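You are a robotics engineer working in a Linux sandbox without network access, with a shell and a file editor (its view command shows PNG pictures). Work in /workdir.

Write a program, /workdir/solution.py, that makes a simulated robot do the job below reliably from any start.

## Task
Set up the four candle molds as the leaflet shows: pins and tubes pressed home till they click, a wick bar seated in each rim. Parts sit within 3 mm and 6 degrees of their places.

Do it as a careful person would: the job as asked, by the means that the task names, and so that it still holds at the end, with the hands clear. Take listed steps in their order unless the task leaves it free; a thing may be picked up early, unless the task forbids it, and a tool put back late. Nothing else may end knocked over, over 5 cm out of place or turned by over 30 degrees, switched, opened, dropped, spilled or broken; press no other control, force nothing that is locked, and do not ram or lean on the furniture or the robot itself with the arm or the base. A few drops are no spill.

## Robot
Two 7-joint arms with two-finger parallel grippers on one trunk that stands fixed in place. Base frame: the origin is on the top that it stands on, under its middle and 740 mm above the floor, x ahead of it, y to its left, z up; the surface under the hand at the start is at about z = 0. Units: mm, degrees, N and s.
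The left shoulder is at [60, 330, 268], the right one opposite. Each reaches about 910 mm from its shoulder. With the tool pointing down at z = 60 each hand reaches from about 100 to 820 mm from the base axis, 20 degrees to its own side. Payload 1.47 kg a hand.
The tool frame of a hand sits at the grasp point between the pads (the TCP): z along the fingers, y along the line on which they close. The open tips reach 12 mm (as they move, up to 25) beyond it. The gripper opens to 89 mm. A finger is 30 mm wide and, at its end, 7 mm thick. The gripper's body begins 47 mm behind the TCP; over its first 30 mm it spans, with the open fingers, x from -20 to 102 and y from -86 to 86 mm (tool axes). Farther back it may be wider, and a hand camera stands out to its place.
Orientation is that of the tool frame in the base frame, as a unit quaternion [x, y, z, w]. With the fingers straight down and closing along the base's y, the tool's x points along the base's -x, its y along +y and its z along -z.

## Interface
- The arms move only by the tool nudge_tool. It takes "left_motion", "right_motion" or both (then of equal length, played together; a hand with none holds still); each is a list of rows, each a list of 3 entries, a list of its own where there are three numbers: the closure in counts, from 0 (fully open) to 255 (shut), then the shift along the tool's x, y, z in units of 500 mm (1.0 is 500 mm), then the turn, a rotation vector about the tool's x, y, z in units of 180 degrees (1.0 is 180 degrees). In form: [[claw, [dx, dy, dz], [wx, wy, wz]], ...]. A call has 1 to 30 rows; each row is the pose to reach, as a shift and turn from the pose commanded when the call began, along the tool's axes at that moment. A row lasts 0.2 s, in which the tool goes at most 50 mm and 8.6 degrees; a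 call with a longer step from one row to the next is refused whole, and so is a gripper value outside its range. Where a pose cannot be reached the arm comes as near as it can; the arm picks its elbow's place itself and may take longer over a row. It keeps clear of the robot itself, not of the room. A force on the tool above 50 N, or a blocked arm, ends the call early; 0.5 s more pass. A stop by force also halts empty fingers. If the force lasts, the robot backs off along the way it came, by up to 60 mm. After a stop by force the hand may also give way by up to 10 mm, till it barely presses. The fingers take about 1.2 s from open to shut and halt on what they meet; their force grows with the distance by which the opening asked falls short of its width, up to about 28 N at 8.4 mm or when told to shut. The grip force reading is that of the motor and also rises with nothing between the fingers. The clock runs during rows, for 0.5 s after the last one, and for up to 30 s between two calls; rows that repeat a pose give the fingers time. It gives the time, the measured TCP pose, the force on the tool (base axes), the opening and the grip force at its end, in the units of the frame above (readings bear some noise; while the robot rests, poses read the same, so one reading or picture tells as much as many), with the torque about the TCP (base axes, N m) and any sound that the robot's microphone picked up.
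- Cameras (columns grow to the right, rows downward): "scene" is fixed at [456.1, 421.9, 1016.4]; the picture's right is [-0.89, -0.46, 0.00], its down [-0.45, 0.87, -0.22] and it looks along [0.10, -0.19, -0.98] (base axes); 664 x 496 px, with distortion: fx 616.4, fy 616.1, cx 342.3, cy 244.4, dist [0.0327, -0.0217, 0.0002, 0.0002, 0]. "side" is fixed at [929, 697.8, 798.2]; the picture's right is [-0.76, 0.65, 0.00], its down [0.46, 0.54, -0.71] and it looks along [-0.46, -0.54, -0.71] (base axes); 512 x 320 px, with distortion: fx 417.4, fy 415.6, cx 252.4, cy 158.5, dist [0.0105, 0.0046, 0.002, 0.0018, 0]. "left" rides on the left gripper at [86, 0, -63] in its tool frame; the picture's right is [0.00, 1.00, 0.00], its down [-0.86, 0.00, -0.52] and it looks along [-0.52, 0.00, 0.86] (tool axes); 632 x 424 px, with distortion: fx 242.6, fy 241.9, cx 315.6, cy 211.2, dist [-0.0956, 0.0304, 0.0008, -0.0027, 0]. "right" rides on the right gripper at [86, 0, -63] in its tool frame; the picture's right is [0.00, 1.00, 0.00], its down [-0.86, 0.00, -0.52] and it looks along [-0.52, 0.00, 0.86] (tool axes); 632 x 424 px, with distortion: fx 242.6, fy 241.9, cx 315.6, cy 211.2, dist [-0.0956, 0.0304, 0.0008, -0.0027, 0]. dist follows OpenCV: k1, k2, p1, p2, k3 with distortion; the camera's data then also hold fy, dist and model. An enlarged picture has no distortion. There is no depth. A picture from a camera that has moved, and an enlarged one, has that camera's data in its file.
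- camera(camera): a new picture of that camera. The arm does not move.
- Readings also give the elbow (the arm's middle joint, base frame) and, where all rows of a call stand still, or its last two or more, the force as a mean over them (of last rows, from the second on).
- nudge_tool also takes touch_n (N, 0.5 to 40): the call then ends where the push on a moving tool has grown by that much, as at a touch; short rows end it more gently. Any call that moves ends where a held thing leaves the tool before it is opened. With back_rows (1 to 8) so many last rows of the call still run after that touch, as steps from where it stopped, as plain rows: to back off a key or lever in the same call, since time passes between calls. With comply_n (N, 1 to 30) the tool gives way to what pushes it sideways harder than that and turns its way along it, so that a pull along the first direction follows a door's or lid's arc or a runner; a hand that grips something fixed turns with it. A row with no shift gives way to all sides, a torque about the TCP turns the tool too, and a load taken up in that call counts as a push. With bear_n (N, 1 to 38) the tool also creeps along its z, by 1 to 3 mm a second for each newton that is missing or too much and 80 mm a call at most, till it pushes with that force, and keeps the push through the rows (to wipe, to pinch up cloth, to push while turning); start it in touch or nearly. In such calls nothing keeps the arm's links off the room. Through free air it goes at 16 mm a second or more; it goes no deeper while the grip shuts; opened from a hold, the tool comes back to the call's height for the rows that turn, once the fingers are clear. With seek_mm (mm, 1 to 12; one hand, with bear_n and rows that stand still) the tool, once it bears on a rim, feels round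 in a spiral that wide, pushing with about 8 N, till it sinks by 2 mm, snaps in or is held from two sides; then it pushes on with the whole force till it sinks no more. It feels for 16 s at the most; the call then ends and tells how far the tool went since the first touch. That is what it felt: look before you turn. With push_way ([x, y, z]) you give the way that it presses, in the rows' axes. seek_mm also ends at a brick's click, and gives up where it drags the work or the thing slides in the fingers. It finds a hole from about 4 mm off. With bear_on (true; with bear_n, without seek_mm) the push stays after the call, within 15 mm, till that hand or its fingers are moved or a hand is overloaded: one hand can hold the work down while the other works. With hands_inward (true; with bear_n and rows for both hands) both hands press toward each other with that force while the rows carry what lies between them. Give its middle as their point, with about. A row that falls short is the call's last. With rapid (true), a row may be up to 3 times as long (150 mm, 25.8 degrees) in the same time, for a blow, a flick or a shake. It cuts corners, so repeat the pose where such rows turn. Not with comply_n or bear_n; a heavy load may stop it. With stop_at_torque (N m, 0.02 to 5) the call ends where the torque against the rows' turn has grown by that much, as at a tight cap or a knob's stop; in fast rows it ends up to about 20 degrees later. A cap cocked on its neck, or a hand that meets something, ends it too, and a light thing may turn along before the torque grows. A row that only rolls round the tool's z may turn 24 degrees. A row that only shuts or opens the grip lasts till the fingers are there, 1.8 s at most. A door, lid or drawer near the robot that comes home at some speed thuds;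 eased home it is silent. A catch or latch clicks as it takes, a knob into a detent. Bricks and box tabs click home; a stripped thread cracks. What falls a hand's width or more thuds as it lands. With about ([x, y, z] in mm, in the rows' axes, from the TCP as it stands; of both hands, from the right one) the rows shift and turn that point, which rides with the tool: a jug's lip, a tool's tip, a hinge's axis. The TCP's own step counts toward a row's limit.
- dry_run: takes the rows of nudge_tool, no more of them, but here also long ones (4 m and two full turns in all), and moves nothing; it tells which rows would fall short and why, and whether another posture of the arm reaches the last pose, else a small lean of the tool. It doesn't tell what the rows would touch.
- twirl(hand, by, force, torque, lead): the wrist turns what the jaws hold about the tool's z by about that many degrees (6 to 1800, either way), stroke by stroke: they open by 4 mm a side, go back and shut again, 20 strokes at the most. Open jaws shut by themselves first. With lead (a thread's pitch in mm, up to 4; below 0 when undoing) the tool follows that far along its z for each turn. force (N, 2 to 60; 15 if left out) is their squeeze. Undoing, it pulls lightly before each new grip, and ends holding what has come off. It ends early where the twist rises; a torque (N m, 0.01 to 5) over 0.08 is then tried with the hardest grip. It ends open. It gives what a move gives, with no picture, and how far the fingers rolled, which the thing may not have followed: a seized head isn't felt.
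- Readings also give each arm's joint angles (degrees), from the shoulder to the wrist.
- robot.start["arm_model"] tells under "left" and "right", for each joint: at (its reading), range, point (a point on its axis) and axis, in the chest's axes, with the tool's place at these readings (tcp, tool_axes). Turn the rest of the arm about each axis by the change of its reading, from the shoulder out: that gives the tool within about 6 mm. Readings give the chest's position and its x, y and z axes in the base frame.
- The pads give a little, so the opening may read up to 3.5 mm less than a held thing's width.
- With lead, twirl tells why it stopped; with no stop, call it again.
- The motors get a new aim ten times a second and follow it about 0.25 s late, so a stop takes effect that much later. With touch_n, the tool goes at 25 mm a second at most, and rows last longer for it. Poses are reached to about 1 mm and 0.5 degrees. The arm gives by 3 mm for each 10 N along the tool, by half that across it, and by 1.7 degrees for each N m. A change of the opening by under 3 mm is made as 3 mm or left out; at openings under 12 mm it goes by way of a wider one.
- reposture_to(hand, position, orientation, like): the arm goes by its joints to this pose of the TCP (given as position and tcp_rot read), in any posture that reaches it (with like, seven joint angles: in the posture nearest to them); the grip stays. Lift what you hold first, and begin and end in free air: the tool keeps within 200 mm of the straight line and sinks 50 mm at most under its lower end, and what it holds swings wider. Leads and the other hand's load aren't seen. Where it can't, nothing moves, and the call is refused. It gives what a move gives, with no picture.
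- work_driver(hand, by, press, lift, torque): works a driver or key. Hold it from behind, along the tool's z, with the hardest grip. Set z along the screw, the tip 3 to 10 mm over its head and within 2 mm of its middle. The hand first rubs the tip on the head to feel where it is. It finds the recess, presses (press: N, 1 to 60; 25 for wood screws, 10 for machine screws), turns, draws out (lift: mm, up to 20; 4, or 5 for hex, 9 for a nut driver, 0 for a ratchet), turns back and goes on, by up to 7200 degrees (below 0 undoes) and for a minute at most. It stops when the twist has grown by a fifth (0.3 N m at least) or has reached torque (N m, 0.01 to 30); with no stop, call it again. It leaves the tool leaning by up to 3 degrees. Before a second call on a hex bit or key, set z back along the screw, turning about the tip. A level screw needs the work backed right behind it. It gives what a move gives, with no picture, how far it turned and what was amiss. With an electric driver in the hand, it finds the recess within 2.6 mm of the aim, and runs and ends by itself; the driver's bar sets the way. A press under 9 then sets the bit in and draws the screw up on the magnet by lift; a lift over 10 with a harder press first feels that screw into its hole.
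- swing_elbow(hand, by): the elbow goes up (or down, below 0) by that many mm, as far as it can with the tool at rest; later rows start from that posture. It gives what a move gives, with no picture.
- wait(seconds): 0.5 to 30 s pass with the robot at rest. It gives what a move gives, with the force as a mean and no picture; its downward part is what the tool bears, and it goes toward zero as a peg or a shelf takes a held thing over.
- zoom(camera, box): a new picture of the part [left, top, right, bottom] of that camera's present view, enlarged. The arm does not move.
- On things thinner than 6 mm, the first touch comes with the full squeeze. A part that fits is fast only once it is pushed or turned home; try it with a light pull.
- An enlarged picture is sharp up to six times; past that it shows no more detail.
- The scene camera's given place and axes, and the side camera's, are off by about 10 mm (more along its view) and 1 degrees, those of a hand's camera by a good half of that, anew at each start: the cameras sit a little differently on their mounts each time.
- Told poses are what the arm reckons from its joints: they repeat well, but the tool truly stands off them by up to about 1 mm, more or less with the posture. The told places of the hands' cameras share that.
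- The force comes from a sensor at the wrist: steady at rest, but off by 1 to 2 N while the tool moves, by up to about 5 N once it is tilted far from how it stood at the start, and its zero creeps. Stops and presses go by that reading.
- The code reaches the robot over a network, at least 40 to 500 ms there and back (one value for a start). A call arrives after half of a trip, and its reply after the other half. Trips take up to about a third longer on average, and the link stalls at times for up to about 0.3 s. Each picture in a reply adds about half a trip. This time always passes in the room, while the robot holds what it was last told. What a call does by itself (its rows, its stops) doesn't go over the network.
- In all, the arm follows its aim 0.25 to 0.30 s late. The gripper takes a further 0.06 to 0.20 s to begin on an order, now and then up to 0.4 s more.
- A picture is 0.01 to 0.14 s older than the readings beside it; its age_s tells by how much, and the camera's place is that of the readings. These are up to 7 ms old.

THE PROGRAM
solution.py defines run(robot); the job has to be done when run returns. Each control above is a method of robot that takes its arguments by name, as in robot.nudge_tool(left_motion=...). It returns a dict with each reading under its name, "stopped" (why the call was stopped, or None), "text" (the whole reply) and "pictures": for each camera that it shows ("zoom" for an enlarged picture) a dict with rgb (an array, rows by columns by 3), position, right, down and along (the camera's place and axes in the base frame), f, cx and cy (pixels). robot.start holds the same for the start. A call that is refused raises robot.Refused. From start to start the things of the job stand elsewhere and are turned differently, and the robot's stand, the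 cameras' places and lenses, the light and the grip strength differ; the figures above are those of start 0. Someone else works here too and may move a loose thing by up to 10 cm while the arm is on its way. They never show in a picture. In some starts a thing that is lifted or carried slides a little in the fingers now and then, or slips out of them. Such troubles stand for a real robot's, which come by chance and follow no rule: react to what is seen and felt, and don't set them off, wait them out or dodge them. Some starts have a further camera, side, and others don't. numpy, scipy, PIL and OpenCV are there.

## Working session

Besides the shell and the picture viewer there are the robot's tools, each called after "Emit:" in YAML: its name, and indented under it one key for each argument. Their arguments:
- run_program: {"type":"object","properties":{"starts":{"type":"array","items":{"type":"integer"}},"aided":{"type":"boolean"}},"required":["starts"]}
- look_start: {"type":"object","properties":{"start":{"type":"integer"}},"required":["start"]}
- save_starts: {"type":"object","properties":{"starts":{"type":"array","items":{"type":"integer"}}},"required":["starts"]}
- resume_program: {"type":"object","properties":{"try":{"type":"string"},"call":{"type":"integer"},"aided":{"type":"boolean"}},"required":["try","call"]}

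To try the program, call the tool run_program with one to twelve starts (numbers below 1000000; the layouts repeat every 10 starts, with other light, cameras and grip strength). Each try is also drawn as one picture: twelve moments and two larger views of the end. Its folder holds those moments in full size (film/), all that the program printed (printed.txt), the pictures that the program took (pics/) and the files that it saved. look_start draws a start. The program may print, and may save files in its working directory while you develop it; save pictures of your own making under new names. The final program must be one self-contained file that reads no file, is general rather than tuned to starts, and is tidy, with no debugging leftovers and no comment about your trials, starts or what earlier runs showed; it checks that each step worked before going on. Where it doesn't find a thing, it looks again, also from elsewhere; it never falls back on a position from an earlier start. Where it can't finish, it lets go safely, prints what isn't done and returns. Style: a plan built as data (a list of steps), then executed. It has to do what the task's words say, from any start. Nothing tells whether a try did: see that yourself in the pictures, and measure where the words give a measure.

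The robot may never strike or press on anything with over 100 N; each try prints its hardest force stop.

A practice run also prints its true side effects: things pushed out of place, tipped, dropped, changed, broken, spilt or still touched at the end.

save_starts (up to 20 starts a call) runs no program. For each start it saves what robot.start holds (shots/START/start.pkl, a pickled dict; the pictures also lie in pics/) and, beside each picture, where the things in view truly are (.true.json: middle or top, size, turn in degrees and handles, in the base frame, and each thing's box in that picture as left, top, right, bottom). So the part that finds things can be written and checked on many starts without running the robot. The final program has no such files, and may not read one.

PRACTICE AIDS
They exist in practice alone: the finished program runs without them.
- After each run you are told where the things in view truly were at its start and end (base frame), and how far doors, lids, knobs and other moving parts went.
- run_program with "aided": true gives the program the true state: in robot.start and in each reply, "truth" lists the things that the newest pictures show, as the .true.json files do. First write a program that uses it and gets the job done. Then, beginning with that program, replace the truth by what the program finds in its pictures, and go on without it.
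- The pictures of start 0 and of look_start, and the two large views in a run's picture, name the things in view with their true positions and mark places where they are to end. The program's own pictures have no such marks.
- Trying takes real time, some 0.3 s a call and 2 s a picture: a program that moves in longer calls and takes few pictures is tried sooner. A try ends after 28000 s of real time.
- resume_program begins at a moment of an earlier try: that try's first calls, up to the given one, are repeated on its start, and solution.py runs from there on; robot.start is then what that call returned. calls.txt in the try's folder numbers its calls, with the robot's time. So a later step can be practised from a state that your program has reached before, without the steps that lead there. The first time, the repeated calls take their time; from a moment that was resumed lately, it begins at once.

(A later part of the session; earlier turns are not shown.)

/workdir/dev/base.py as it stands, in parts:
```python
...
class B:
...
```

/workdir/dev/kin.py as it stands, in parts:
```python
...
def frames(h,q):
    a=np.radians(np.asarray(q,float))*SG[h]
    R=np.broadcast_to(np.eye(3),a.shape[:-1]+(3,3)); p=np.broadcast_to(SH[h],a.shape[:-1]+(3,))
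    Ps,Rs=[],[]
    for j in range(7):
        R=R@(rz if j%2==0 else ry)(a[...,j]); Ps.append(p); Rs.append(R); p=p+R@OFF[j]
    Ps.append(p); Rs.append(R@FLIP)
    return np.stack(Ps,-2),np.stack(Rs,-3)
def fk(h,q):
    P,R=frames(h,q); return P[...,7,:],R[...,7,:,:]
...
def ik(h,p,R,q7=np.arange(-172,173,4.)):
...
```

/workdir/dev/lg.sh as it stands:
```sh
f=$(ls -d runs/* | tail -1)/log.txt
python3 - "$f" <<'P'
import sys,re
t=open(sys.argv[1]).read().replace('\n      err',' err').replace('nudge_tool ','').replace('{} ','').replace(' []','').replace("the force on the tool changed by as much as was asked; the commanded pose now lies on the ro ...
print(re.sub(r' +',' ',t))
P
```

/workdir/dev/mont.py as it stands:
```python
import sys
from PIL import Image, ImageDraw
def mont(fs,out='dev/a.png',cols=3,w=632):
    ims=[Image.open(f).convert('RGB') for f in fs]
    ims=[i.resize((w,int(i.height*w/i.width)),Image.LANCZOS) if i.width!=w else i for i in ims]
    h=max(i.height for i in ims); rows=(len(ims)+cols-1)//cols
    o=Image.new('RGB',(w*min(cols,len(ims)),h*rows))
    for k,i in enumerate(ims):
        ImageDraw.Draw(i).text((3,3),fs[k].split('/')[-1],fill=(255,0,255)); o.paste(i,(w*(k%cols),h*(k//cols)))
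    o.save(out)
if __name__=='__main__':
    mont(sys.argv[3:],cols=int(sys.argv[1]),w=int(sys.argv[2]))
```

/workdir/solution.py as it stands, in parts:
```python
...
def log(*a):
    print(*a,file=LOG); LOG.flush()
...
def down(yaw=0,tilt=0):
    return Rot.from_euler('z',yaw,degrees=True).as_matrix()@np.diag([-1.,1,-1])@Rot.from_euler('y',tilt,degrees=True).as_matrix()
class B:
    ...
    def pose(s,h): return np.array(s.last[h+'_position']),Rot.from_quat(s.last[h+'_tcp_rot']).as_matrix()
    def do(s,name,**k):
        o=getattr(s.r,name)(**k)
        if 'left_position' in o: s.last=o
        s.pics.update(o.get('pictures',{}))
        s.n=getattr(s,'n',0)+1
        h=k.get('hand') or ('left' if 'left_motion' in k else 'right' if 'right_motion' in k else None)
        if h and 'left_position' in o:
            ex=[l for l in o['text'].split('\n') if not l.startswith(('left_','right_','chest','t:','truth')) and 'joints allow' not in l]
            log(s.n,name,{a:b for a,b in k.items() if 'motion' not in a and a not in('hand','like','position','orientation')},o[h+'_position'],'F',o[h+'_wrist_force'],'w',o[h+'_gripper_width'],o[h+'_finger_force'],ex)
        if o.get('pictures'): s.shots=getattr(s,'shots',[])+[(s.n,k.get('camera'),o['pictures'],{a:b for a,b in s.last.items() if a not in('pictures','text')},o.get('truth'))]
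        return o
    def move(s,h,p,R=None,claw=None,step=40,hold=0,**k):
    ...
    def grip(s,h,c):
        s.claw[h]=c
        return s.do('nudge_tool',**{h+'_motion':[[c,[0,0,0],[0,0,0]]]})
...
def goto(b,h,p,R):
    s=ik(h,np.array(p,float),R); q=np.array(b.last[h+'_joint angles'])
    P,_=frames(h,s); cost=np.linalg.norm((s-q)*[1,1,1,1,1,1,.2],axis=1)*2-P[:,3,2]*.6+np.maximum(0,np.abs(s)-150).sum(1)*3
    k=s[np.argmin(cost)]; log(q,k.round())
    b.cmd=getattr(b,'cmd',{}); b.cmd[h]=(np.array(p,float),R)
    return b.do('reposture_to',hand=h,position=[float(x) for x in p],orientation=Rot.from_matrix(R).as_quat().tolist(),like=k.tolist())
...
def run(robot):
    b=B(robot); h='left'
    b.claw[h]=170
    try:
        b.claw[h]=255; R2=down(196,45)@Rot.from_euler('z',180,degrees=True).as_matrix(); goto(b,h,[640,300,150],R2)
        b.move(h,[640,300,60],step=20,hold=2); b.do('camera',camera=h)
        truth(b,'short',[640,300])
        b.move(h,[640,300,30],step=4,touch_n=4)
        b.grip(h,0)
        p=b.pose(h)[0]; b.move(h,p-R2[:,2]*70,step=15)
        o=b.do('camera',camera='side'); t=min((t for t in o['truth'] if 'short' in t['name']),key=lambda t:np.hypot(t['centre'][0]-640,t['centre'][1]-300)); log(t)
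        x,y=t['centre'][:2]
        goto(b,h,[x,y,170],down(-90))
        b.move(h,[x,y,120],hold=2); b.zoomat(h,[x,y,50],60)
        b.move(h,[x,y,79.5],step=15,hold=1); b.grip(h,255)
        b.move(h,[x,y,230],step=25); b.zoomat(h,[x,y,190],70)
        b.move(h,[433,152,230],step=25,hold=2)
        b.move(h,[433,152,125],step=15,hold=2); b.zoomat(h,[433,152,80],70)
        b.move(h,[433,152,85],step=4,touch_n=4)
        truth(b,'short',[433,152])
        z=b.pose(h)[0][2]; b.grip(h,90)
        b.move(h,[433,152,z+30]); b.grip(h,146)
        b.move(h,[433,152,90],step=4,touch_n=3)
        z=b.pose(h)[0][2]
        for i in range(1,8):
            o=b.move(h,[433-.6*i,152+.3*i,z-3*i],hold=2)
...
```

Emit:
resume_program:
  try: "runs/010_start0"
  call: 56
  aided: true

```text
start 0: the program ran to its end; ended at 159 s after 62 calls; force stops 1, the hardest at 70 N; side effects: none; picture: runs/011_start0/film.png
truly, at the start (base frame, mm): wick bar middle [351.0, 257.0, 15.0], turned 41.0 degrees; wick bar middle [247.0, 325.0, 15.0], turned 56.0 degrees; wick bar middle [410.0, 373.0, 9.0], turned -16.0 degrees; wick bar middle [283.0, 155.0, 15.0], turned -155.0 degrees; wick pin middle [335.0, 118.0, 66.0], turned -180.0 degrees; short mold tube middle [487.0, 287.0, 31.0], turned 106.0 degrees; wick pin middle [295.0, 118.0, 66.0], turned 180.0 degrees; tall mold tube middle [833.0, 58.0, 31.0], turned -90.0 degrees; wick pin middle [255.0, 118.0, 66.0], turned -180.0 degrees; tall mold tube middle [825.0, 187.0, 31.0], turned 20.0 degrees; wick pin middle [215.0, 118.0, 66.0], turned 180.0 degrees; short mold tube middle [708.0, 258.0, 31.0], turned -167.0 degrees; candle mold leaflet middle [544.0, -103.0, 133.0], turned -174.0 degrees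; mold rack middle [550.0, 152.0, 22.0], turned 180.0 degrees; work board middle [550.0, 202.0, 17.0], turned 180.0 degrees
truly, at the end (base frame, mm): wick bar middle [433.0, 153.0, 43.0], turned -2.0 degrees; wick bar middle [247.0, 325.0, 15.0], turned 56.0 degrees; wick bar middle [410.0, 373.0, 9.0], turned -16.0 degrees; wick bar middle [283.0, 155.0, 15.0], turned -154.0 degrees; wick pin middle [433.0, 152.0, 82.0], turned -180.0 degrees; short mold tube middle [607.0, 241.0, 31.0], turned -136.0 degrees; wick pin middle [295.0, 117.0, 66.0], turned -180.0 degrees; tall mold tube middle [833.0, 58.0, 32.0], turned -90.0 degrees; wick pin middle [255.0, 117.0, 66.0], turned -180.0 degrees; tall mold tube middle [825.0, 187.0, 32.0], turned 20.0 degrees; wick pin middle [215.0, 117.0, 66.0], turned -180.0 degrees; short mold tube middle [709.0, 258.0, 31.0], turned -169.0 degrees; work board middle [550.0, 202.0, 17.0], turned -180.0 degrees; mold rack middle [550.0, 152.0, 22.0], turned 180.0 degrees; candle mold leaflet middle [544.0, -103.0, 133.0], turned -174.0 degrees
```

```bash
cd /workdir; sh dev/lg.sh | sed 's/ err .*//' | cut -c1-200; python3 dev/mont.py 4 440 $(ls -d runs/* | tail -1)/pics/*zoom.png 2>&1 | tail -1
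```

```text
[ -9.4 -14.4 13.2 153.4 -100.2 11.5 -63.1] [ 4. 14. -4. 124. -96. 11. -72.]
1 reposture_to [640.1, 300.2, 150.1] F [0.7, -0.9, -2.4] w 0.0 17.6
2 [640.2, 299.9, 59.8] F [0.9, -1.0, -2.3] w 0.0 17.3
5 {'touch_n': 4} [640.3, 300.2, 35.8] F [0.8, -0.9, -1.5] w 0.0 18.1 ["stopped in row 8 (left hand): touch"]
6 [640.2, 300.4, 35.6] F [1.0, -0.8, -2.0] w 88.7 0.1
7 [592.3, 286.9, 85.7] F [0.9, -1.1, -2.4] w 88.7 0.1
{'name': 'short mold tube', 'centre': [598.0, 238.0, 32.0], 'size': [47.0, 46.0, 60.0], 'yaw': -135.0, 'tilt': 90, 'foot_top_z': [-1.0, 64.0]}
[ 3. 15.6 1.4 129.7 -119.7 16.8 -44.4] [ -6. 18. 17. 104. -6. 58. 104.]
9 reposture_to [597.8, 238.3, 170.4] F [-0.7, 0.2, -0.4] w 88.7 0.1
10 [597.6, 238.3, 119.8] F [0.0, 0.1, -0.1] w 88.7 0.0
13 [597.9, 238.1, 79.2] F [0.1, 0.1, 0.2] w 88.7 0.0
14 [597.8, 238.1, 79.1] F [0.1, 0.0, 0.1] w 0.0 21.5
15 [597.8, 237.4, 230.1] F [0.1, 0.3, 0.1] w 0.0 21.6
18 [433.3, 152.5, 230.1] F [0.1, 0.1, 0.3] w 0.0 21.7
19 [433.1, 151.8, 163.4] F [-0.6, 0.3, -0.2] w 0.0 22.3 ['stops so far: 1, the hardest at 70 N', 'stopped in row 8 (left hand): the force on the tool passed its limit at 70 N (the readings are from af
22 {'touch_n': 4} [436.1, 150.8, 163.6] F [-1.8, 1.0, 3.2] w 0.0 21.6 ['stops so far: 1, the hardest at 70 N', "stopped in row 2 (left hand): touch"]
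24 [436.2, 151.4, 163.3] F [-0.1, 0.1, 0.0] w 57.1 0.1 ['stops so far: 1, the hardest at 70 N']
25 [432.1, 152.1, 193.2] F [0.0, 0.0, 0.1] w 57.1 0.1 ['stops so far: 1, the hardest at 70 N']
26 [432.5, 152.1, 193.3] F [0.0, 0.1, 0.2] w 38.4 0.0 ['stops so far: 1, the hardest at 70 N']
27 {'touch_n': 3} [433.2, 151.7, 92.7] F [-0.4, 0.3, 0.8] w 38.4 0.1 ['stops so far: 1, the hardest at 70 N', "stopped in row 26 (left hand): touch"]
28 [433.4, 151.6, 92.6] F [-0.2, 0.4, 5.4] w 38.4 0.0 ['stops so far: 1, the hardest at 70 N']
29 [433.8, 151.8, 92.6] F [-2.0, 0.4, 10.7] w 38.4 0.0 ['stops so far: 1, the hardest at 70 N']
30 [434.3, 151.7, 92.5] F [-3.0, 0.6, 16.1] w 38.4 0.0 ['stops so far: 1, the hardest at 70 N']
31 [434.6, 151.4, 92.2] F [-3.9, 1.1, 21.6] w 38.4 0.1 ['stops so far: 1, the hardest at 70 N']
32 [435.1, 151.1, 92.1] F [-5.3, 1.9, 27.7] w 38.4 0.1 ['stops so far: 1, the hardest at 70 N']
33 [435.3, 150.9, 92.4] F [-5.8, 2.3, 32.9] w 38.4 0.1 ['stops so far: 1, the hardest at 70 N']
34 [435.8, 150.7, 92.3] F [-7.4, 3.0, 36.9] w 38.4 0.1 ['stops so far: 1, the hardest at 70 N']
35 [432.2, 151.6, 199.3] F [-0.1, 0.0, 0.0] w 38.4 0.0 ['stops so far: 1, the hardest at 70 N']
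37 [432.2, 151.5, 199.3] F [0.0, 0.0, 0.1] w 43.2 0.0 ['stops so far: 1, the hardest at 70 N']
38 [349.5, 256.9, 200.4] F [-0.2, -0.1, 0.2] w 43.2 0.1 ['stops so far: 1, the hardest at 70 N']
39 [350.1, 256.7, 89.8] F [0.1, 0.3, -0.1] w 43.2 0.0 ['stops so far: 1, the hardest at 70 N']
42 [350.5, 256.8, 39.4] F [0.2, 0.2, 0.3] w 43.2 0.0 ['stops so far: 1, the hardest at 70 N']
43 [350.5, 256.8, 39.5] F [0.2, 0.3, 0.3] w 18.0 28.1 ['stops so far: 1, the hardest at 70 N']
44 [350.3, 256.6, 200.0] F [0.0, 0.1, -0.1] w 18.0 27.8 ['stops so far: 1, the hardest at 70 N']
47 [432.6, 151.3, 199.7] F [-0.1, 0.1, 0.1] w 18.0 28.2 ['stops so far: 1, the hardest at 70 N']
48 [431.9, 151.9, 174.7] F [0.2, 0.1, 0.1] w 18.0 27.8 ['stops so far: 1, the hardest at 70 N']
 T wick bar [432.0, 152.0, 150.0] 0.0 0 [143.0, 157.0]
52 {'touch_n': 3} [432.6, 151.8, 129.5] F [-0.2, 0.1, -0.3] w 18.0 27.3 ['stops so far: 1, the hardest at 70 N']
55 {'touch_n': 3} [432.6, 151.5, 99.8] F [0.0, 0.2, -0.6] w 18.0 27.9 ['stops so far: 1, the hardest at 70 N']
 T wick bar [433.0, 153.0, 75.0] 0.0 0 [68.0, 82.0]
57 [432.7, 151.5, 99.8] F [0.1, 0.2, -0.1] w 29.6 0.1 ['stops so far: 1, the hardest at 70 N']
58 [432.3, 151.5, 219.5] F [0.1, -0.3, 0.4] w 29.6 0.2 ['stops so far: 1, the hardest at 70 N']
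 T wick bar [433.0, 153.0, 43.0] -2.0 0 [36.0, 50.0]
60 [432.0, 199.8, 169.6] F [-0.4, -0.2, 0.3] w 29.6 0.0 ['stops so far: 1, the hardest at 70 N']
```

```bash
cd /workdir; ls runs/011_start0/film runs/011_start0/pics | grep -v json | tr '\n' ' '; sed -n 54,59p runs/011_start0/calls.txt; python3 - <<'E'
import pickle
S=pickle.load(open('runs/011_start0/shots.pkl','rb'))
for s in S[:2]: print(s[0],s[3]['t'],s[3]['left_gripper_width'],[t for t in s[4] if 'short' in t['name']])
E
cd runs/011_start0; python3 - <<'E'
from PIL import Image
import glob
fs=['pics/000_left.png','pics/000_side.png']+sorted(glob.glob('pics/*zoom.png'))[3:7]
o=Image.new('RGB',(480*3,322*2))
for i,f in enumerate(fs):
    try:o.paste(Image.open(f).resize((480,322)),(480*(i%3),322*(i//3)))
    except Exception as e: print(e)
o.save('../../dev/a.png')
E
```

```text
runs/011_start0/film: 00_62s.png 01_68s.png 02_81s.png 03_86s.png 04_91s.png 05_103s.png 06_108s.png 07_123s.png 08_131s.png 09_141s.png 10_158s.png 11_159s.png  runs/011_start0/pics: 074_side.png 078_left.png 079_side.png 084_side.png 088_left.png 089_zoom.png 094_left.png 095_zoom.png 099_left.png 100_zoom.png 102_side.png 118_side.png 123_left.png 124_zoom.png 129_left.png 130_zoom.png 133_left.png 134_zoom.png 135_side.png 138_left.png 139_zoom.png 141_side.png 144_side.png 147_left.png 148_zoom.png 54 75.8 s reposture_to
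55 76.7 s reposture_to
56 76.9 s camera
57 78.5 s reposture_to
58 80.6 s nudge_tool
59 80.7 s camera
3 80.6 0.0 [{'name': 'short mold tube', 'centre': [595.0, 234.0, 32.0], 'size': [47.0, 46.0, 60.0], 'yaw': -135.0, 'tilt': 90, 'foot_top_z': [1.0, 62.0]}, {'name': 'short mold tube', 'centre': [709.0, 258.0, 31.0], 'size': [47.0, 46.0, 60.0], 'yaw': -169.0, 'tilt': 90, 'foot_top_z': [8.0, 54.0]}]
4 80.6 0.0 [{'name': 'short mold tube', 'centre': [595.0, 234.0, 32.0], 'size': [47.0, 46.0, 60.0], 'yaw': -135.0, 'tilt': 90, 'foot_top_z': [1.0, 62.0]}, {'name': 'short mold tube', 'centre': [709.0, 258.0, 31.0], 'size': [47.0, 46.0, 60.0], 'yaw': -169.0, 'tilt': 90, 'foot_top_z': [8.0, 54.0]}]
[Errno 2] No such file or directory: 'pics/000_left.png'
[Errno 2] No such file or directory: 'pics/000_side.png'
```

View /workdir/dev/a.png

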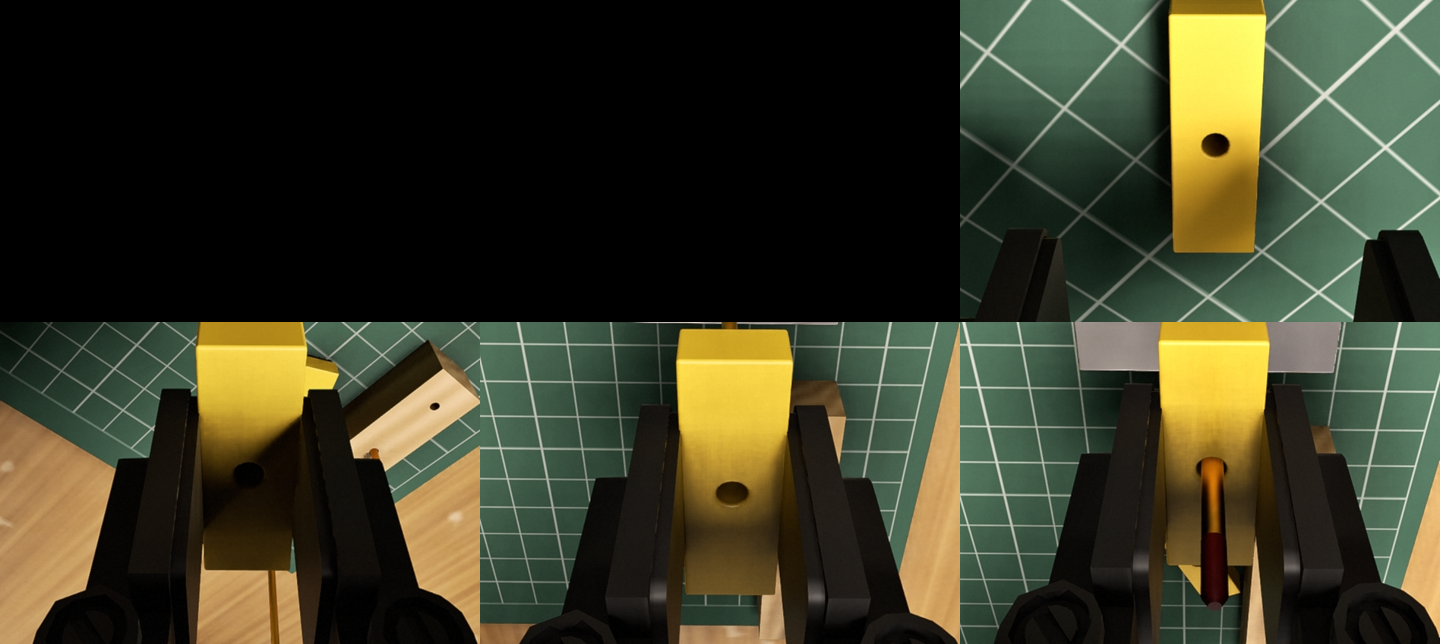

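```bash
cd /workdir; python3 - <<'E'
s=open('solution.py').read()
s=s.replace("goto(b,h,[640,300,150],R2)\n","b.move(h,[640,300,150],R2,step=20)\n        if b.last['left_gripper_width']<30: return\n")
s=s.replace("        b.move(h,[433,152,125],step=15","        if b.last['left_gripper_width']<30: return\n        b.move(h,[433,152,125],step=5")
s=s.replace("not l.startswith(('left_','right_','chest','t:','truth'))","not l.startswith(('left_','right_','chest','t:','truth','stops so'))")
open('solution.py','w').write(s)
E
```

```text
(no output)
```

Emit:
resume_program:
  try: "runs/010_start0"
  call: 56
  aided: true

```text
start 0: the program crashed; ended at 79 s after 1 calls; force stops 0; side effects: none; picture: runs/012_start0/film.png
truly, at the start (base frame, mm): wick bar middle [351.0, 257.0, 15.0], turned 41.0 degrees; wick bar middle [247.0, 325.0, 15.0], turned 56.0 degrees; wick bar middle [410.0, 373.0, 9.0], turned -16.0 degrees; wick bar middle [283.0, 155.0, 15.0], turned -155.0 degrees; wick pin middle [335.0, 118.0, 66.0], turned -180.0 degrees; short mold tube middle [487.0, 287.0, 31.0], turned 106.0 degrees; wick pin middle [295.0, 118.0, 66.0], turned 180.0 degrees; tall mold tube middle [833.0, 58.0, 31.0], turned -90.0 degrees; wick pin middle [255.0, 118.0, 66.0], turned -180.0 degrees; tall mold tube middle [825.0, 187.0, 31.0], turned 20.0 degrees; wick pin middle [215.0, 118.0, 66.0], turned 180.0 degrees; short mold tube middle [708.0, 258.0, 31.0], turned -167.0 degrees; candle mold leaflet middle [544.0, -103.0, 133.0], turned -174.0 degrees; mold rack middle [550.0, 152.0, 22.0], turned 180.0 degrees; work board middle [550.0, 202.0, 17.0], turned 180.0 degrees
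truly, at the end (base frame, mm): wick bar middle [351.0, 257.0, 15.0], turned 41.0 degrees; wick bar middle [247.0, 325.0, 15.0], turned 56.0 degrees; wick bar middle [410.0, 373.0, 9.0], turned -16.0 degrees; wick bar middle [283.0, 155.0, 15.0], turned -154.0 degrees; wick pin middle [433.0, 153.0, 82.0], turned -180.0 degrees; short mold tube middle [595.0, 234.0, 32.0], turned -135.0 degrees; wick pin middle [295.0, 118.0, 66.0], turned -180.0 degrees; tall mold tube middle [833.0, 58.0, 32.0], turned -90.0 degrees; wick pin middle [255.0, 118.0, 66.0], turned -180.0 degrees; tall mold tube middle [825.0, 187.0, 32.0], turned 20.0 degrees; wick pin middle [215.0, 118.0, 66.0], turned -180.0 degrees; short mold tube middle [709.0, 258.0, 31.0], turned -169.0 degrees; work board middle [550.0, 202.0, 17.0], turned -180.0 degrees; mold rack middle [550.0, 152.0, 22.0], turned 180.0 degrees; candle mold leaflet middle [544.0, -103.0, 133.0], turned -174.0 degrees
Traceback (most recent call last):
  File "solution.py", line 160, in run
    pickle.dump(b.shots,open('shots.pkl','wb'))
                ^^^^^^^
AttributeError: 'B' object has no attribute 'shots'
```

```bash
cd /workdir; sh dev/lg.sh | sed 's/ err .*//' | cut -c1-200
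```

```text
1 [639.9, 299.5, 151.3] F [0.8, -0.9, -2.4] w 0.0 17.5
```

```bash
cd /workdir; ls runs/012_start0/film; sed -n 44,60p runs/012_start0/calls.txt | tr '\n' ';'; python3 dev/mont.py 4 400 $(ls runs/012_start0/film/* | tail -8)
```

```text
00_77s.png
01_77s.png
02_77s.png
03_77s.png
04_77s.png
05_77s.png
06_79s.png
07_79s.png
08_79s.png
09_79s.png
10_79s.png
11_79s.png
44 59.6 s nudge_tool;45 62.1 s nudge_tool;46 64.2 s nudge_tool;47 64.3 s dry_run;48 64.5 s dry_run;49 68.4 s reposture_to;50 69.9 s reposture_to;51 71.4 s reposture_to;52 72.9 s reposture_to;53 74.4 s reposture_to;54 76.0 s reposture_to;55 76.9 s reposture_to;56 76.9 s camera;57 79.3 s nudge_tool;
```

View /workdir/dev/a.png

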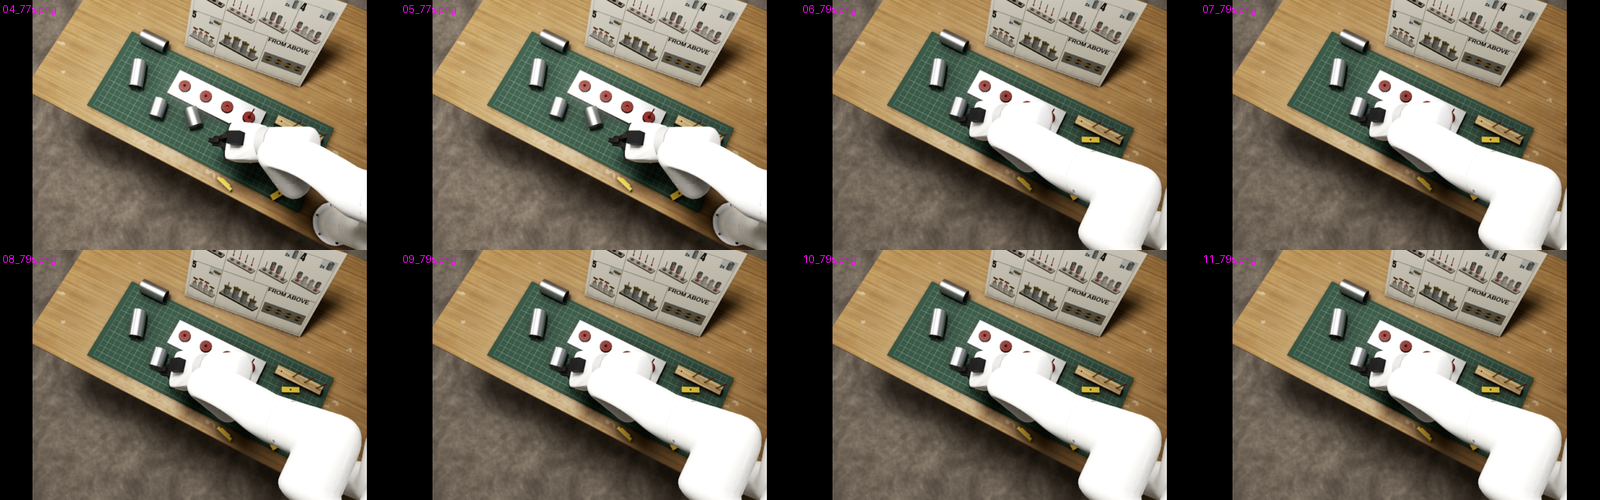

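```bash
cd /workdir; python3 - <<'E'
s=open('solution.py').read()
a=s.index("        b.claw[h]=255; R2="); b=s.index("        if b.last['left_gripper_width']<30: return")
s=s[:a]+'''        goto(b,'right',[250,-550,400],down(-60))
        goto(b,h,[335,118,190],down(-90)); b.grip(h,170)
        b.move(h,[335,118,115],hold=2); b.grip(h,255); b.move(h,[335,118,180],step=20); b.move(h,[433,152,180],step=30)
        b.move(h,[433,152,150],step=10,hold=2); b.move(h,[433,152,110],step=5,touch_n=4); b.grip(h,200); b.move(h,[433,152,190]); b.grip(h,255)
        b.move(h,[433,152,140],step=5,touch_n=3); z=b.pose(h)[0][2]
        for i in range(1,8):
            if 'snap' in b.move(h,[433-.8*i,152+.3*i,z-3*i],hold=2)['text']: break
        b.move(h,[433,152,220]); log('-----')
        R=down(196,45); c=np.array([487,287,31.])-R[:,2]*6
        goto(b,h,c-R[:,2]*70+[0,0,60],R); b.grip(h,0)
        b.move(h,c-R[:,2]*70,hold=2); b.do('camera',camera=h)
        b.move(h,c,step=15,hold=1); b.grip(h,255)
        b.move(h,c+[0,0,120],step=20); b.do('camera',camera=h)
        for a in (90,179.9):
            R2=R@Rot.from_euler('z',a,degrees=True).as_matrix(); b.move(h,c+[0,0,120],R2)
        b.move(h,[640,300,150],R2,step=20)
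'''+s[b:]
s=s.replace("pickle.dump(b.shots,","pickle.dump(getattr(b,'shots',[]),")
open('solution.py','w').write(s)
E
```

```text
(no output)
```

Emit:
run_program:
  starts: [10]
  aided: true

```text
start 10: the program crashed; ended at 29 s after 18 calls; force stops 0; side effects: none; picture: runs/013_start10/film.png
truly, at the start (base frame, mm): wick bar middle [351.0, 257.0, 15.0], turned 41.0 degrees; wick bar middle [247.0, 325.0, 15.0], turned 56.0 degrees; wick bar middle [410.0, 373.0, 9.0], turned -16.0 degrees; wick bar middle [283.0, 155.0, 15.0], turned -154.0 degrees; wick pin middle [335.0, 118.0, 66.0], turned -180.0 degrees; short mold tube middle [487.0, 287.0, 31.0], turned 107.0 degrees; wick pin middle [295.0, 118.0, 66.0], turned -180.0 degrees; tall mold tube middle [833.0, 58.0, 31.0], turned -90.0 degrees; wick pin middle [255.0, 118.0, 66.0], turned -180.0 degrees; tall mold tube middle [825.0, 187.0, 31.0], turned 20.0 degrees; wick pin middle [215.0, 118.0, 66.0], turned -180.0 degrees; short mold tube middle [708.0, 258.0, 31.0], turned -167.0 degrees; candle mold leaflet middle [544.0, -103.0, 133.0], turned -174.0 degrees; mold rack middle [550.0, 152.0, 22.0], turned -180.0 degrees; work board middle [550.0, 202.0, 17.0], turned -180.0 degrees
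truly, at the end (base frame, mm): wick bar middle [351.0, 257.0, 15.0], turned 41.0 degrees; wick bar middle [247.0, 325.0, 15.0], turned 56.0 degrees; wick bar middle [410.0, 373.0, 9.0], turned -16.0 degrees; wick bar middle [283.0, 155.0, 15.0], turned -154.0 degrees; wick pin middle [433.0, 152.0, 82.0], turned -180.0 degrees; short mold tube middle [487.0, 287.0, 31.0], turned 107.0 degrees; wick pin middle [295.0, 118.0, 66.0], turned -180.0 degrees; tall mold tube middle [833.0, 58.0, 31.0], turned -90.0 degrees; wick pin middle [255.0, 118.0, 66.0], turned -180.0 degrees; tall mold tube middle [825.0, 187.0, 31.0], turned 20.0 degrees; wick pin middle [215.0, 118.0, 66.0], turned -180.0 degrees; short mold tube middle [708.0, 258.0, 31.0], turned -167.0 degrees; mold rack middle [550.0, 152.0, 22.0], turned -180.0 degrees; work board middle [550.0, 202.0, 17.0], turned -180.0 degrees; candle mold leaflet middle [544.0, -103.0, 133.0], turned -174.0 degrees
Traceback (most recent call last):
  File "solution.py", line 131, in run
    goto(b,h,c-R[:,2]*70+[0,0,60],R); b.grip(h,0)
    ~~~~^^^^^^^^^^^^^^^^^^^^^^^^^^^^
  File "solution.py", line 113, in goto
    return b.do('reposture_to',hand=h,position=[float(x) for x in p],orientation=Rot.from_matrix(R).as_quat().tolist(),like=k.tolist())
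           ~~~~^^^^^^^^^^^^^^^^^^^^^^^^^^^^^^^^^^^^^^^^^^^^^^^^^^^^^^^^^^^^^^^^^^^^^^^^^^^^^^^^^^^^^^^^^^^^^^^^^^^^^^^^^^^^^^^^^^^^^^^^
  File "solution.py", line 75, in do
    o=getattr(s.r,name)(**k)
Refused: it found no way there; nothing moved
```

```bash
cd /workdir; sh dev/lg.sh | sed 's/ err .*//' | cut -c1-160 | sed -n '/snap\|----/,$p'; d=$(ls -d runs/* | tail -1); python3 dev/mont.py 3 480 $(ls $d/pics/*left.png | sed -n 2,4p) $(ls $d/pics/*zoom.png | head -3) 2>&1 | tail -1
```

```text
16 [433.5, 151.5, 163.1] F [-1.7, -0.7, 14.4] w 0.0 21.9 ['heard: snap']
17 [432.3, 151.7, 219.2] F [-0.1, 0.3, -0.2] w 0.0 22.4
-----
[-19. -14. 41.8 129.4 10.7 61.4 106.9] [-35. -33. 66. 174. 19. -10. 32.]

ValueError: max() iterable argument is emptyls: cannot access 'runs/013_start10/pics/*zoom.png': No such file or directory
```

View /workdir/dev/a.png

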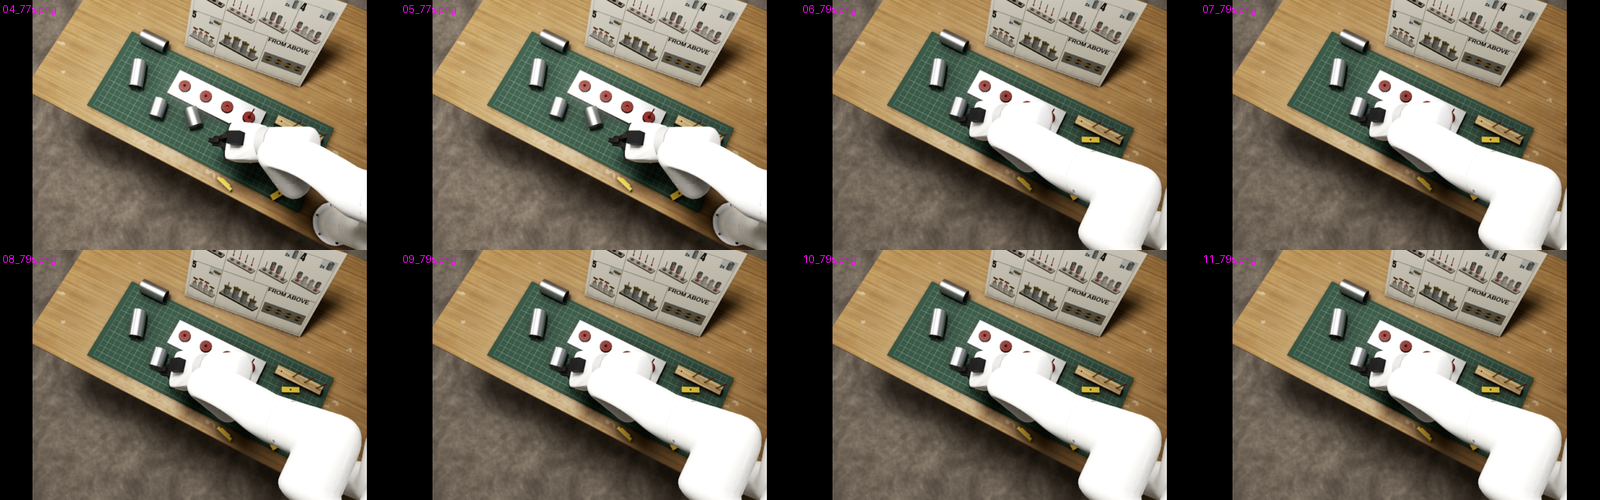

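```bash
cd /workdir; sed -i 's/R=down(196,45); c=np.array(\[487,287,31.\])/R=down(103,45); c=np.array([708,258,31.])/; s/goto(b,h,c-R\[:,2\]\*70+\[0,0,60\],R); b.grip(h,0)/goto(b,h,[650,300,230],down(170)); goto(b,h,c-R[:,2]*70+[0,0,60],R); b.grip(h,0)/; s/b.move(h,c+\[0,0,120\],R2)/goto(b,h,c+[0,0,120],R2)/; s/for a in (90,179.9):/for a in np.array([60,120,180])*np.sign(b.last["left_joint angles"][6]):/; s/640,300/660,290/g; s/-640/-660/; s/\]-300/]-290/' solution.py; rm dev/a.png
```

```text
(no output)
```

Emit:
run_program:
  starts: [10]
  aided: true

```text
start 10: the program ran to its end; ended at 136 s after 88 calls; force stops 0; side effects: none; picture: runs/014_start10/film.png
truly, at the start (base frame, mm): wick bar middle [351.0, 257.0, 15.0], turned 41.0 degrees; wick bar middle [247.0, 325.0, 15.0], turned 56.0 degrees; wick bar middle [410.0, 373.0, 9.0], turned -16.0 degrees; wick bar middle [283.0, 155.0, 15.0], turned -154.0 degrees; wick pin middle [335.0, 118.0, 66.0], turned -180.0 degrees; short mold tube middle [487.0, 287.0, 31.0], turned 107.0 degrees; wick pin middle [295.0, 118.0, 66.0], turned -180.0 degrees; tall mold tube middle [833.0, 58.0, 31.0], turned -90.0 degrees; wick pin middle [255.0, 118.0, 66.0], turned -180.0 degrees; tall mold tube middle [825.0, 187.0, 31.0], turned 20.0 degrees; wick pin middle [215.0, 118.0, 66.0], turned -180.0 degrees; short mold tube middle [708.0, 258.0, 31.0], turned -167.0 degrees; candle mold leaflet middle [544.0, -103.0, 133.0], turned -174.0 degrees; mold rack middle [550.0, 152.0, 22.0], turned -180.0 degrees; work board middle [550.0, 202.0, 17.0], turned -180.0 degrees
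truly, at the end (base frame, mm): wick bar middle [433.0, 153.0, 87.0], turned 0.0 degrees; wick bar middle [247.0, 325.0, 15.0], turned 56.0 degrees; wick bar middle [410.0, 373.0, 9.0], turned -16.0 degrees; wick bar middle [283.0, 155.0, 15.0], turned -154.0 degrees; wick pin middle [433.0, 152.0, 82.0], turned 177.0 degrees; short mold tube middle [487.0, 287.0, 31.0], turned 107.0 degrees; wick pin middle [295.0, 117.0, 66.0], turned -180.0 degrees; tall mold tube middle [833.0, 58.0, 31.0], turned -90.0 degrees; wick pin middle [255.0, 117.0, 66.0], turned -180.0 degrees; tall mold tube middle [825.0, 187.0, 31.0], turned 20.0 degrees; wick pin middle [215.0, 117.0, 66.0], turned -180.0 degrees; short mold tube middle [433.0, 152.0, 54.0], turned 14.0 degrees; work board middle [550.0, 202.0, 17.0], turned -180.0 degrees; mold rack middle [550.0, 152.0, 22.0], turned -180.0 degrees; candle mold leaflet middle [544.0, -103.0, 133.0], turned -174.0 degrees
```

```bash
cd /workdir; sh dev/lg.sh | sed 's/ err .*//' | cut -c1-160 | sed -n '/----/,$p'; d=$(ls -d runs/* | tail -1); python3 dev/mont.py 3 480 $(ls $d/pics/*left.png | sed -n 2,4p) $(ls $d/pics/*zoom.png | head -3) 2>&1 | tail -1
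```

```text
-----
[-19.1 -14. 41.9 129.2 10.4 61.7 107. ] [-17. 26. 26. 85. -12. 72. 0.]
18 reposture_to [650.1, 300.0, 229.5] F [-0.1, 0.1, 0.0] w 0.0 22.6
[-17.6 25.7 26.3 85.3 -11.8 71.7 0.2] [ -37. 42. 34. 89. 28. 56. -104.]
19 reposture_to [695.9, 310.1, 144.8] F [2.0, 0.9, 1.2] w 0.0 22.6
20 [695.8, 310.3, 144.7] F [1.9, 1.0, 1.4] w 88.7 0.1
21 [695.5, 310.5, 84.6] F [2.0, 1.0, 1.4] w 88.7 0.1
23 [707.2, 261.9, 35.6] F [1.9, 1.3, 1.3] w 88.7 0.0
24 [707.4, 261.9, 35.6] F [1.8, 1.4, 1.9] w 46.9 27.4
25 [706.2, 261.6, 154.7] F [1.8, 1.0, 0.2] w 46.9 26.8
[-32.9 41.7 35.4 88.3 27.7 53. -99.7] [-32. 42. 35. 88. 28. 53. -40.]
27 reposture_to [706.7, 261.9, 155.1] F [1.9, 0.8, 0.6] w 46.9 27.1
[-31.9 41.4 33.9 88.1 29.2 53.6 -40.3] [-32. 42. 35. 88. 28. 53. 20.]
28 reposture_to [707.1, 261.7, 155.8] F [2.0, 1.3, 0.8] w 46.9 27.0
[-31.4 40.9 33.4 88.4 29.7 53.2 19.4] [-32. 42. 35. 88. 28. 53. 80.]
29 reposture_to [706.7, 261.5, 155.3] F [1.8, 1.0, 0.6] w 46.9 27.4
30 [659.9, 289.7, 149.8] F [1.9, 1.1, 0.8] w 46.9 26.5
31 [659.9, 289.7, 59.6] F [2.0, 1.0, 0.6] w 46.9 27.1
 T short mold tube [661.0, 286.0, 55.0] 13.0 0 [25.0, 86.0]
34 {'touch_n': 4} [660.7, 290.4, 42.7] F [1.7, 1.5, 1.7] w 46.9 26.9 ["stopped in row 7 (left hand): touch"]
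35 [660.2, 289.7, 42.5] F [1.9, 1.1, 1.7] w 88.4 0.2
36 [647.9, 337.8, 92.6] F [1.8, 0.9, 1.5] w 88.4 0.0
{'name': 'short mold tube', 'centre': [661.0, 286.0, 38.0], 'size': [47.0, 46.0, 60.0], 'yaw': 13.0, 'tilt': 0, 'foot_top_z': [8.0, 68.0]}
[-41.2 39.2 32.1 100.7 33.3 51.5 65.4] [-10. 29. 18. 88. -10. 64. 100.]
38 reposture_to [660.7, 285.8, 169.9] F [-0.3, -0.3, 0.1] w 88.4 0.0
39 [661.2, 285.6, 119.6] F [-0.2, -0.3, -0.1] w 88.4 0.1
42 [660.5, 285.9, 79.4] F [-0.2, 0.1, 0.2] w 88.4 0.0
43 [660.5, 285.9, 79.8] F [-0.1, 0.1, 0.2] w 45.6 27.4
44 [660.8, 286.2, 229.6] F [-0.5, 0.3, -0.9] w 45.6 27.1
47 [432.7, 152.0, 230.1] F [-0.1, 0.0, -0.7] w 45.6 27.2
48 [433.2, 151.5, 124.9] F [0.1, 0.0, -0.4] w 45.6 26.9
51 {'touch_n': 4} [433.4, 151.7, 96.9] F [-0.5, 0.2, 1.0] w 45.6 27.1 ["stopped in row 9 (left hand): touch"]
 T short mold tube [433.0, 152.0, 55.0] 13.0 0 [25.0, 85.0]
53 [433.4, 151.7, 96.9] F [0.0, 0.0, 0.2] w 57.1 0.1
54 [431.9, 152.3, 126.6] F [0.1, -0.1, 0.0] w 57.1 0.1
55 [432.2, 152.1, 126.7] F [0.0, -0.1, 0.1] w 38.4 0.1
56 {'touch_n': 3} [432.8, 152.6, 109.8] F [-0.3, 0.3, 1.2] w 38.4 0.1 ["stopped in row 7 (left hand): touch"]
57 [432.9, 151.9, 109.7] F [-0.7, 1.2, 5.8] w 38.4 0.1
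58 [433.0, 151.5, 109.5] F [-3.4, 1.7, 12.9] w 39.1 5.2
59 [433.0, 151.4, 109.1] F [-3.5, 1.3, 16.1] w 38.8 2.2
60 [433.1, 152.0, 108.5] F [-6.6, 2.8, 23.2] w 35.7 4.8 ['heard: snap']
61 [430.9, 152.1, 140.4] F [-0.4, 0.2, -0.3] w 37.7 0.0 ['stopped in row 3 (left hand): the held thing left the tool; the commanded pose is now the measured one
 T short mold tube [433.0, 152.0, 54.0] 14.0 0 [24.0, 84.0]
63 [430.9, 152.0, 140.4] F [-0.1, 0.0, 0.0] w 43.5 0.0
64 [351.0, 257.2, 199.8] F [0.1, -0.1, 0.3] w 43.5 0.1
65 [350.6, 256.7, 90.1] F [0.0, 0.0, 0.2] w 43.5 0.1
68 [351.0, 256.6, 39.2] F [-0.1, 0.0, 0.2] w 43.5 0.1
69 [350.9, 256.6, 39.2] F [0.0, -0.2, 0.2] w 18.0 28.2
70 [351.0, 257.4, 200.2] F [0.2, -0.1, -0.1] w 18.0 28.0
73 [433.4, 151.9, 199.9] F [0.0, -0.2, 0.1] w 18.0 27.7
74 [433.0, 152.1, 174.5] F [-0.1, -0.2, 0.0] w 18.0 27.9
 T wick bar [433.0, 153.0, 150.0] 0.0 0 [143.0, 157.0]
78 {'touch_n': 3} [433.4, 152.1, 129.9] F [0.3, 0.1, 0.3] w 18.0 28.0
81 {'touch_n': 3} [433.2, 152.1, 111.6] F [-0.2, -0.2, 1.0] w 18.0 27.7 ["stopped in row 7 (left hand): touch"]
 T wick bar [433.0, 153.0, 87.0] 0.0 0 [80.0, 94.0]
83 [433.1, 152.2, 111.6] F [0.0, -0.1, 0.5] w 29.6 0.1
84 [432.7, 152.6, 219.3] F [0.2, 0.0, -0.2] w 29.6 0.1
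 T wick bar [433.0, 153.0, 87.0] 0.0 0 [80.0, 94.0]
86 [433.1, 200.0, 170.0] F [0.5, 0.2, 0.6] w 29.6 0.1
```

View /workdir/dev/a.png

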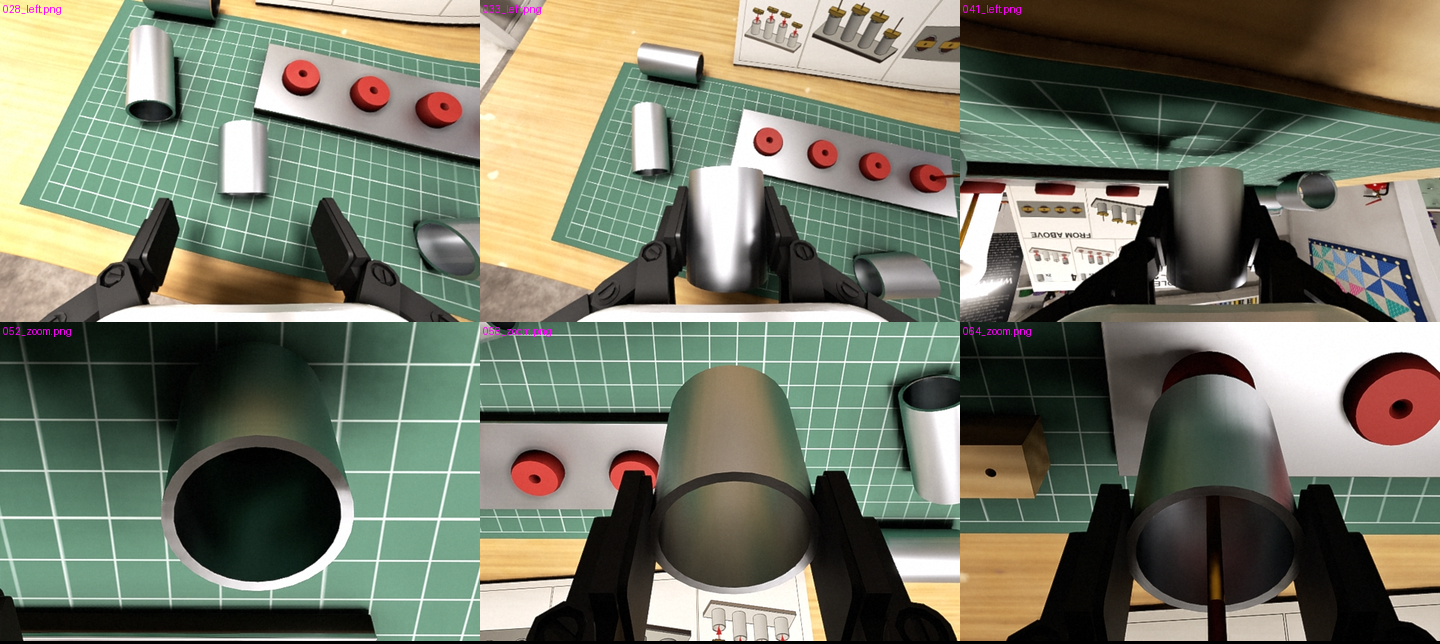

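```bash
cd /workdir; cp solution.py dev/exp4.py
cat dev/kin.py dev/base.py > solution.py; cat >> solution.py <<'E'
def jm(b,h,q):
    q0=np.array(b.last[h+'_joint angles']); n=int(np.ceil(np.abs(q-q0).max()/50))
    for i in range(1,n+1):
        k=q0+(np.array(q)-q0)*i/n; p,R=fk(h,k)
        try: b.do('reposture_to',hand=h,position=p.tolist(),orientation=Rot.from_matrix(R).as_quat().tolist(),like=k.tolist()); log(k.round(),b.last[h+'_joint angles'])
        except b.r.Refused as e: log('refused',k.round())
def run(robot):
    b=B(robot)
    try:
        b.move('right',[400,-100,450]); b.move('left',[470,435,400])
        jm(b,'left',np.array([0,30,0,60,0,30,20.]))
        jm(b,'left',np.array([0,75,0,35,0,30,20.]))
        R=np.array([[0,.52,.855],[1,0,0],[0,.855,-.52]]).T
        R=np.c_[R[:,0],np.cross(R[:,2],R[:,0]),R[:,2]]
        s=ik('right',np.array([430,-130,370.]),R); q=np.array(b.last['right_joint angles']); P,_=frames('right',s)
        jm(b,'right',s[np.argmin(np.abs(s-q).max(1)-P[:,3,2])])
        b.do('wait',seconds=1)
        b.do('zoom',camera='right',box=[60,60,572,403]); b.do('camera',camera='scene')
        jm(b,'left',np.array([0,75,-90,35,0,30,20.])); b.do('wait',seconds=1)
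        b.do('zoom',camera='right',box=[60,60,572,403]); b.do('camera',camera='scene')
    finally:
        pickle.dump(getattr(b,'shots',[]),open('shots.pkl','wb'))
E
```

```text
(no output)
```

Emit:
run_program:
  starts: [6]

```text
start 6: the program ran to its end; ended at 24 s after 17 calls; force stops 0; side effects: none; picture: runs/015_start6/film.png
truly, at the start (base frame, mm): wick bar middle [249.0, 144.0, 15.0], turned 179.0 degrees; wick bar middle [152.0, 246.0, 9.0], turned 54.0 degrees; wick bar middle [572.0, 254.0, 15.0], turned -31.0 degrees; wick bar middle [500.0, 78.0, 15.0], turned 163.0 degrees; wick pin middle [335.0, 118.0, 66.0], turned -180.0 degrees; short mold tube middle [902.0, 149.0, 31.0], turned -145.0 degrees; wick pin middle [295.0, 118.0, 66.0], turned -180.0 degrees; tall mold tube middle [652.0, 308.0, 31.0], turned -136.0 degrees; wick pin middle [255.0, 118.0, 66.0], turned -180.0 degrees; tall mold tube middle [759.0, 334.0, 31.0], turned 153.0 degrees; wick pin middle [215.0, 118.0, 66.0], turned -180.0 degrees; short mold tube middle [798.0, 76.0, 31.0], turned -152.0 degrees; candle mold leaflet middle [493.0, -131.0, 133.0], turned 176.0 degrees; mold rack middle [550.0, 152.0, 22.0], turned 180.0 degrees; work board middle [550.0, 202.0, 17.0], turned 180.0 degrees
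truly, at the end (base frame, mm): wick bar middle [249.0, 144.0, 15.0], turned 179.0 degrees; wick bar middle [152.0, 246.0, 9.0], turned 54.0 degrees; wick bar middle [572.0, 254.0, 15.0], turned -31.0 degrees; wick bar middle [500.0, 78.0, 15.0], turned 163.0 degrees; wick pin middle [335.0, 118.0, 66.0], turned -180.0 degrees; short mold tube middle [902.0, 149.0, 31.0], turned -145.0 degrees; wick pin middle [295.0, 118.0, 66.0], turned -180.0 degrees; tall mold tube middle [652.0, 308.0, 31.0], turned -136.0 degrees; wick pin middle [255.0, 118.0, 66.0], turned -180.0 degrees; tall mold tube middle [759.0, 334.0, 31.0], turned 153.0 degrees; wick pin middle [215.0, 118.0, 66.0], turned -180.0 degrees; short mold tube middle [798.0, 76.0, 31.0], turned -152.0 degrees; candle mold leaflet middle [493.0, -131.0, 133.0], turned 176.0 degrees
```

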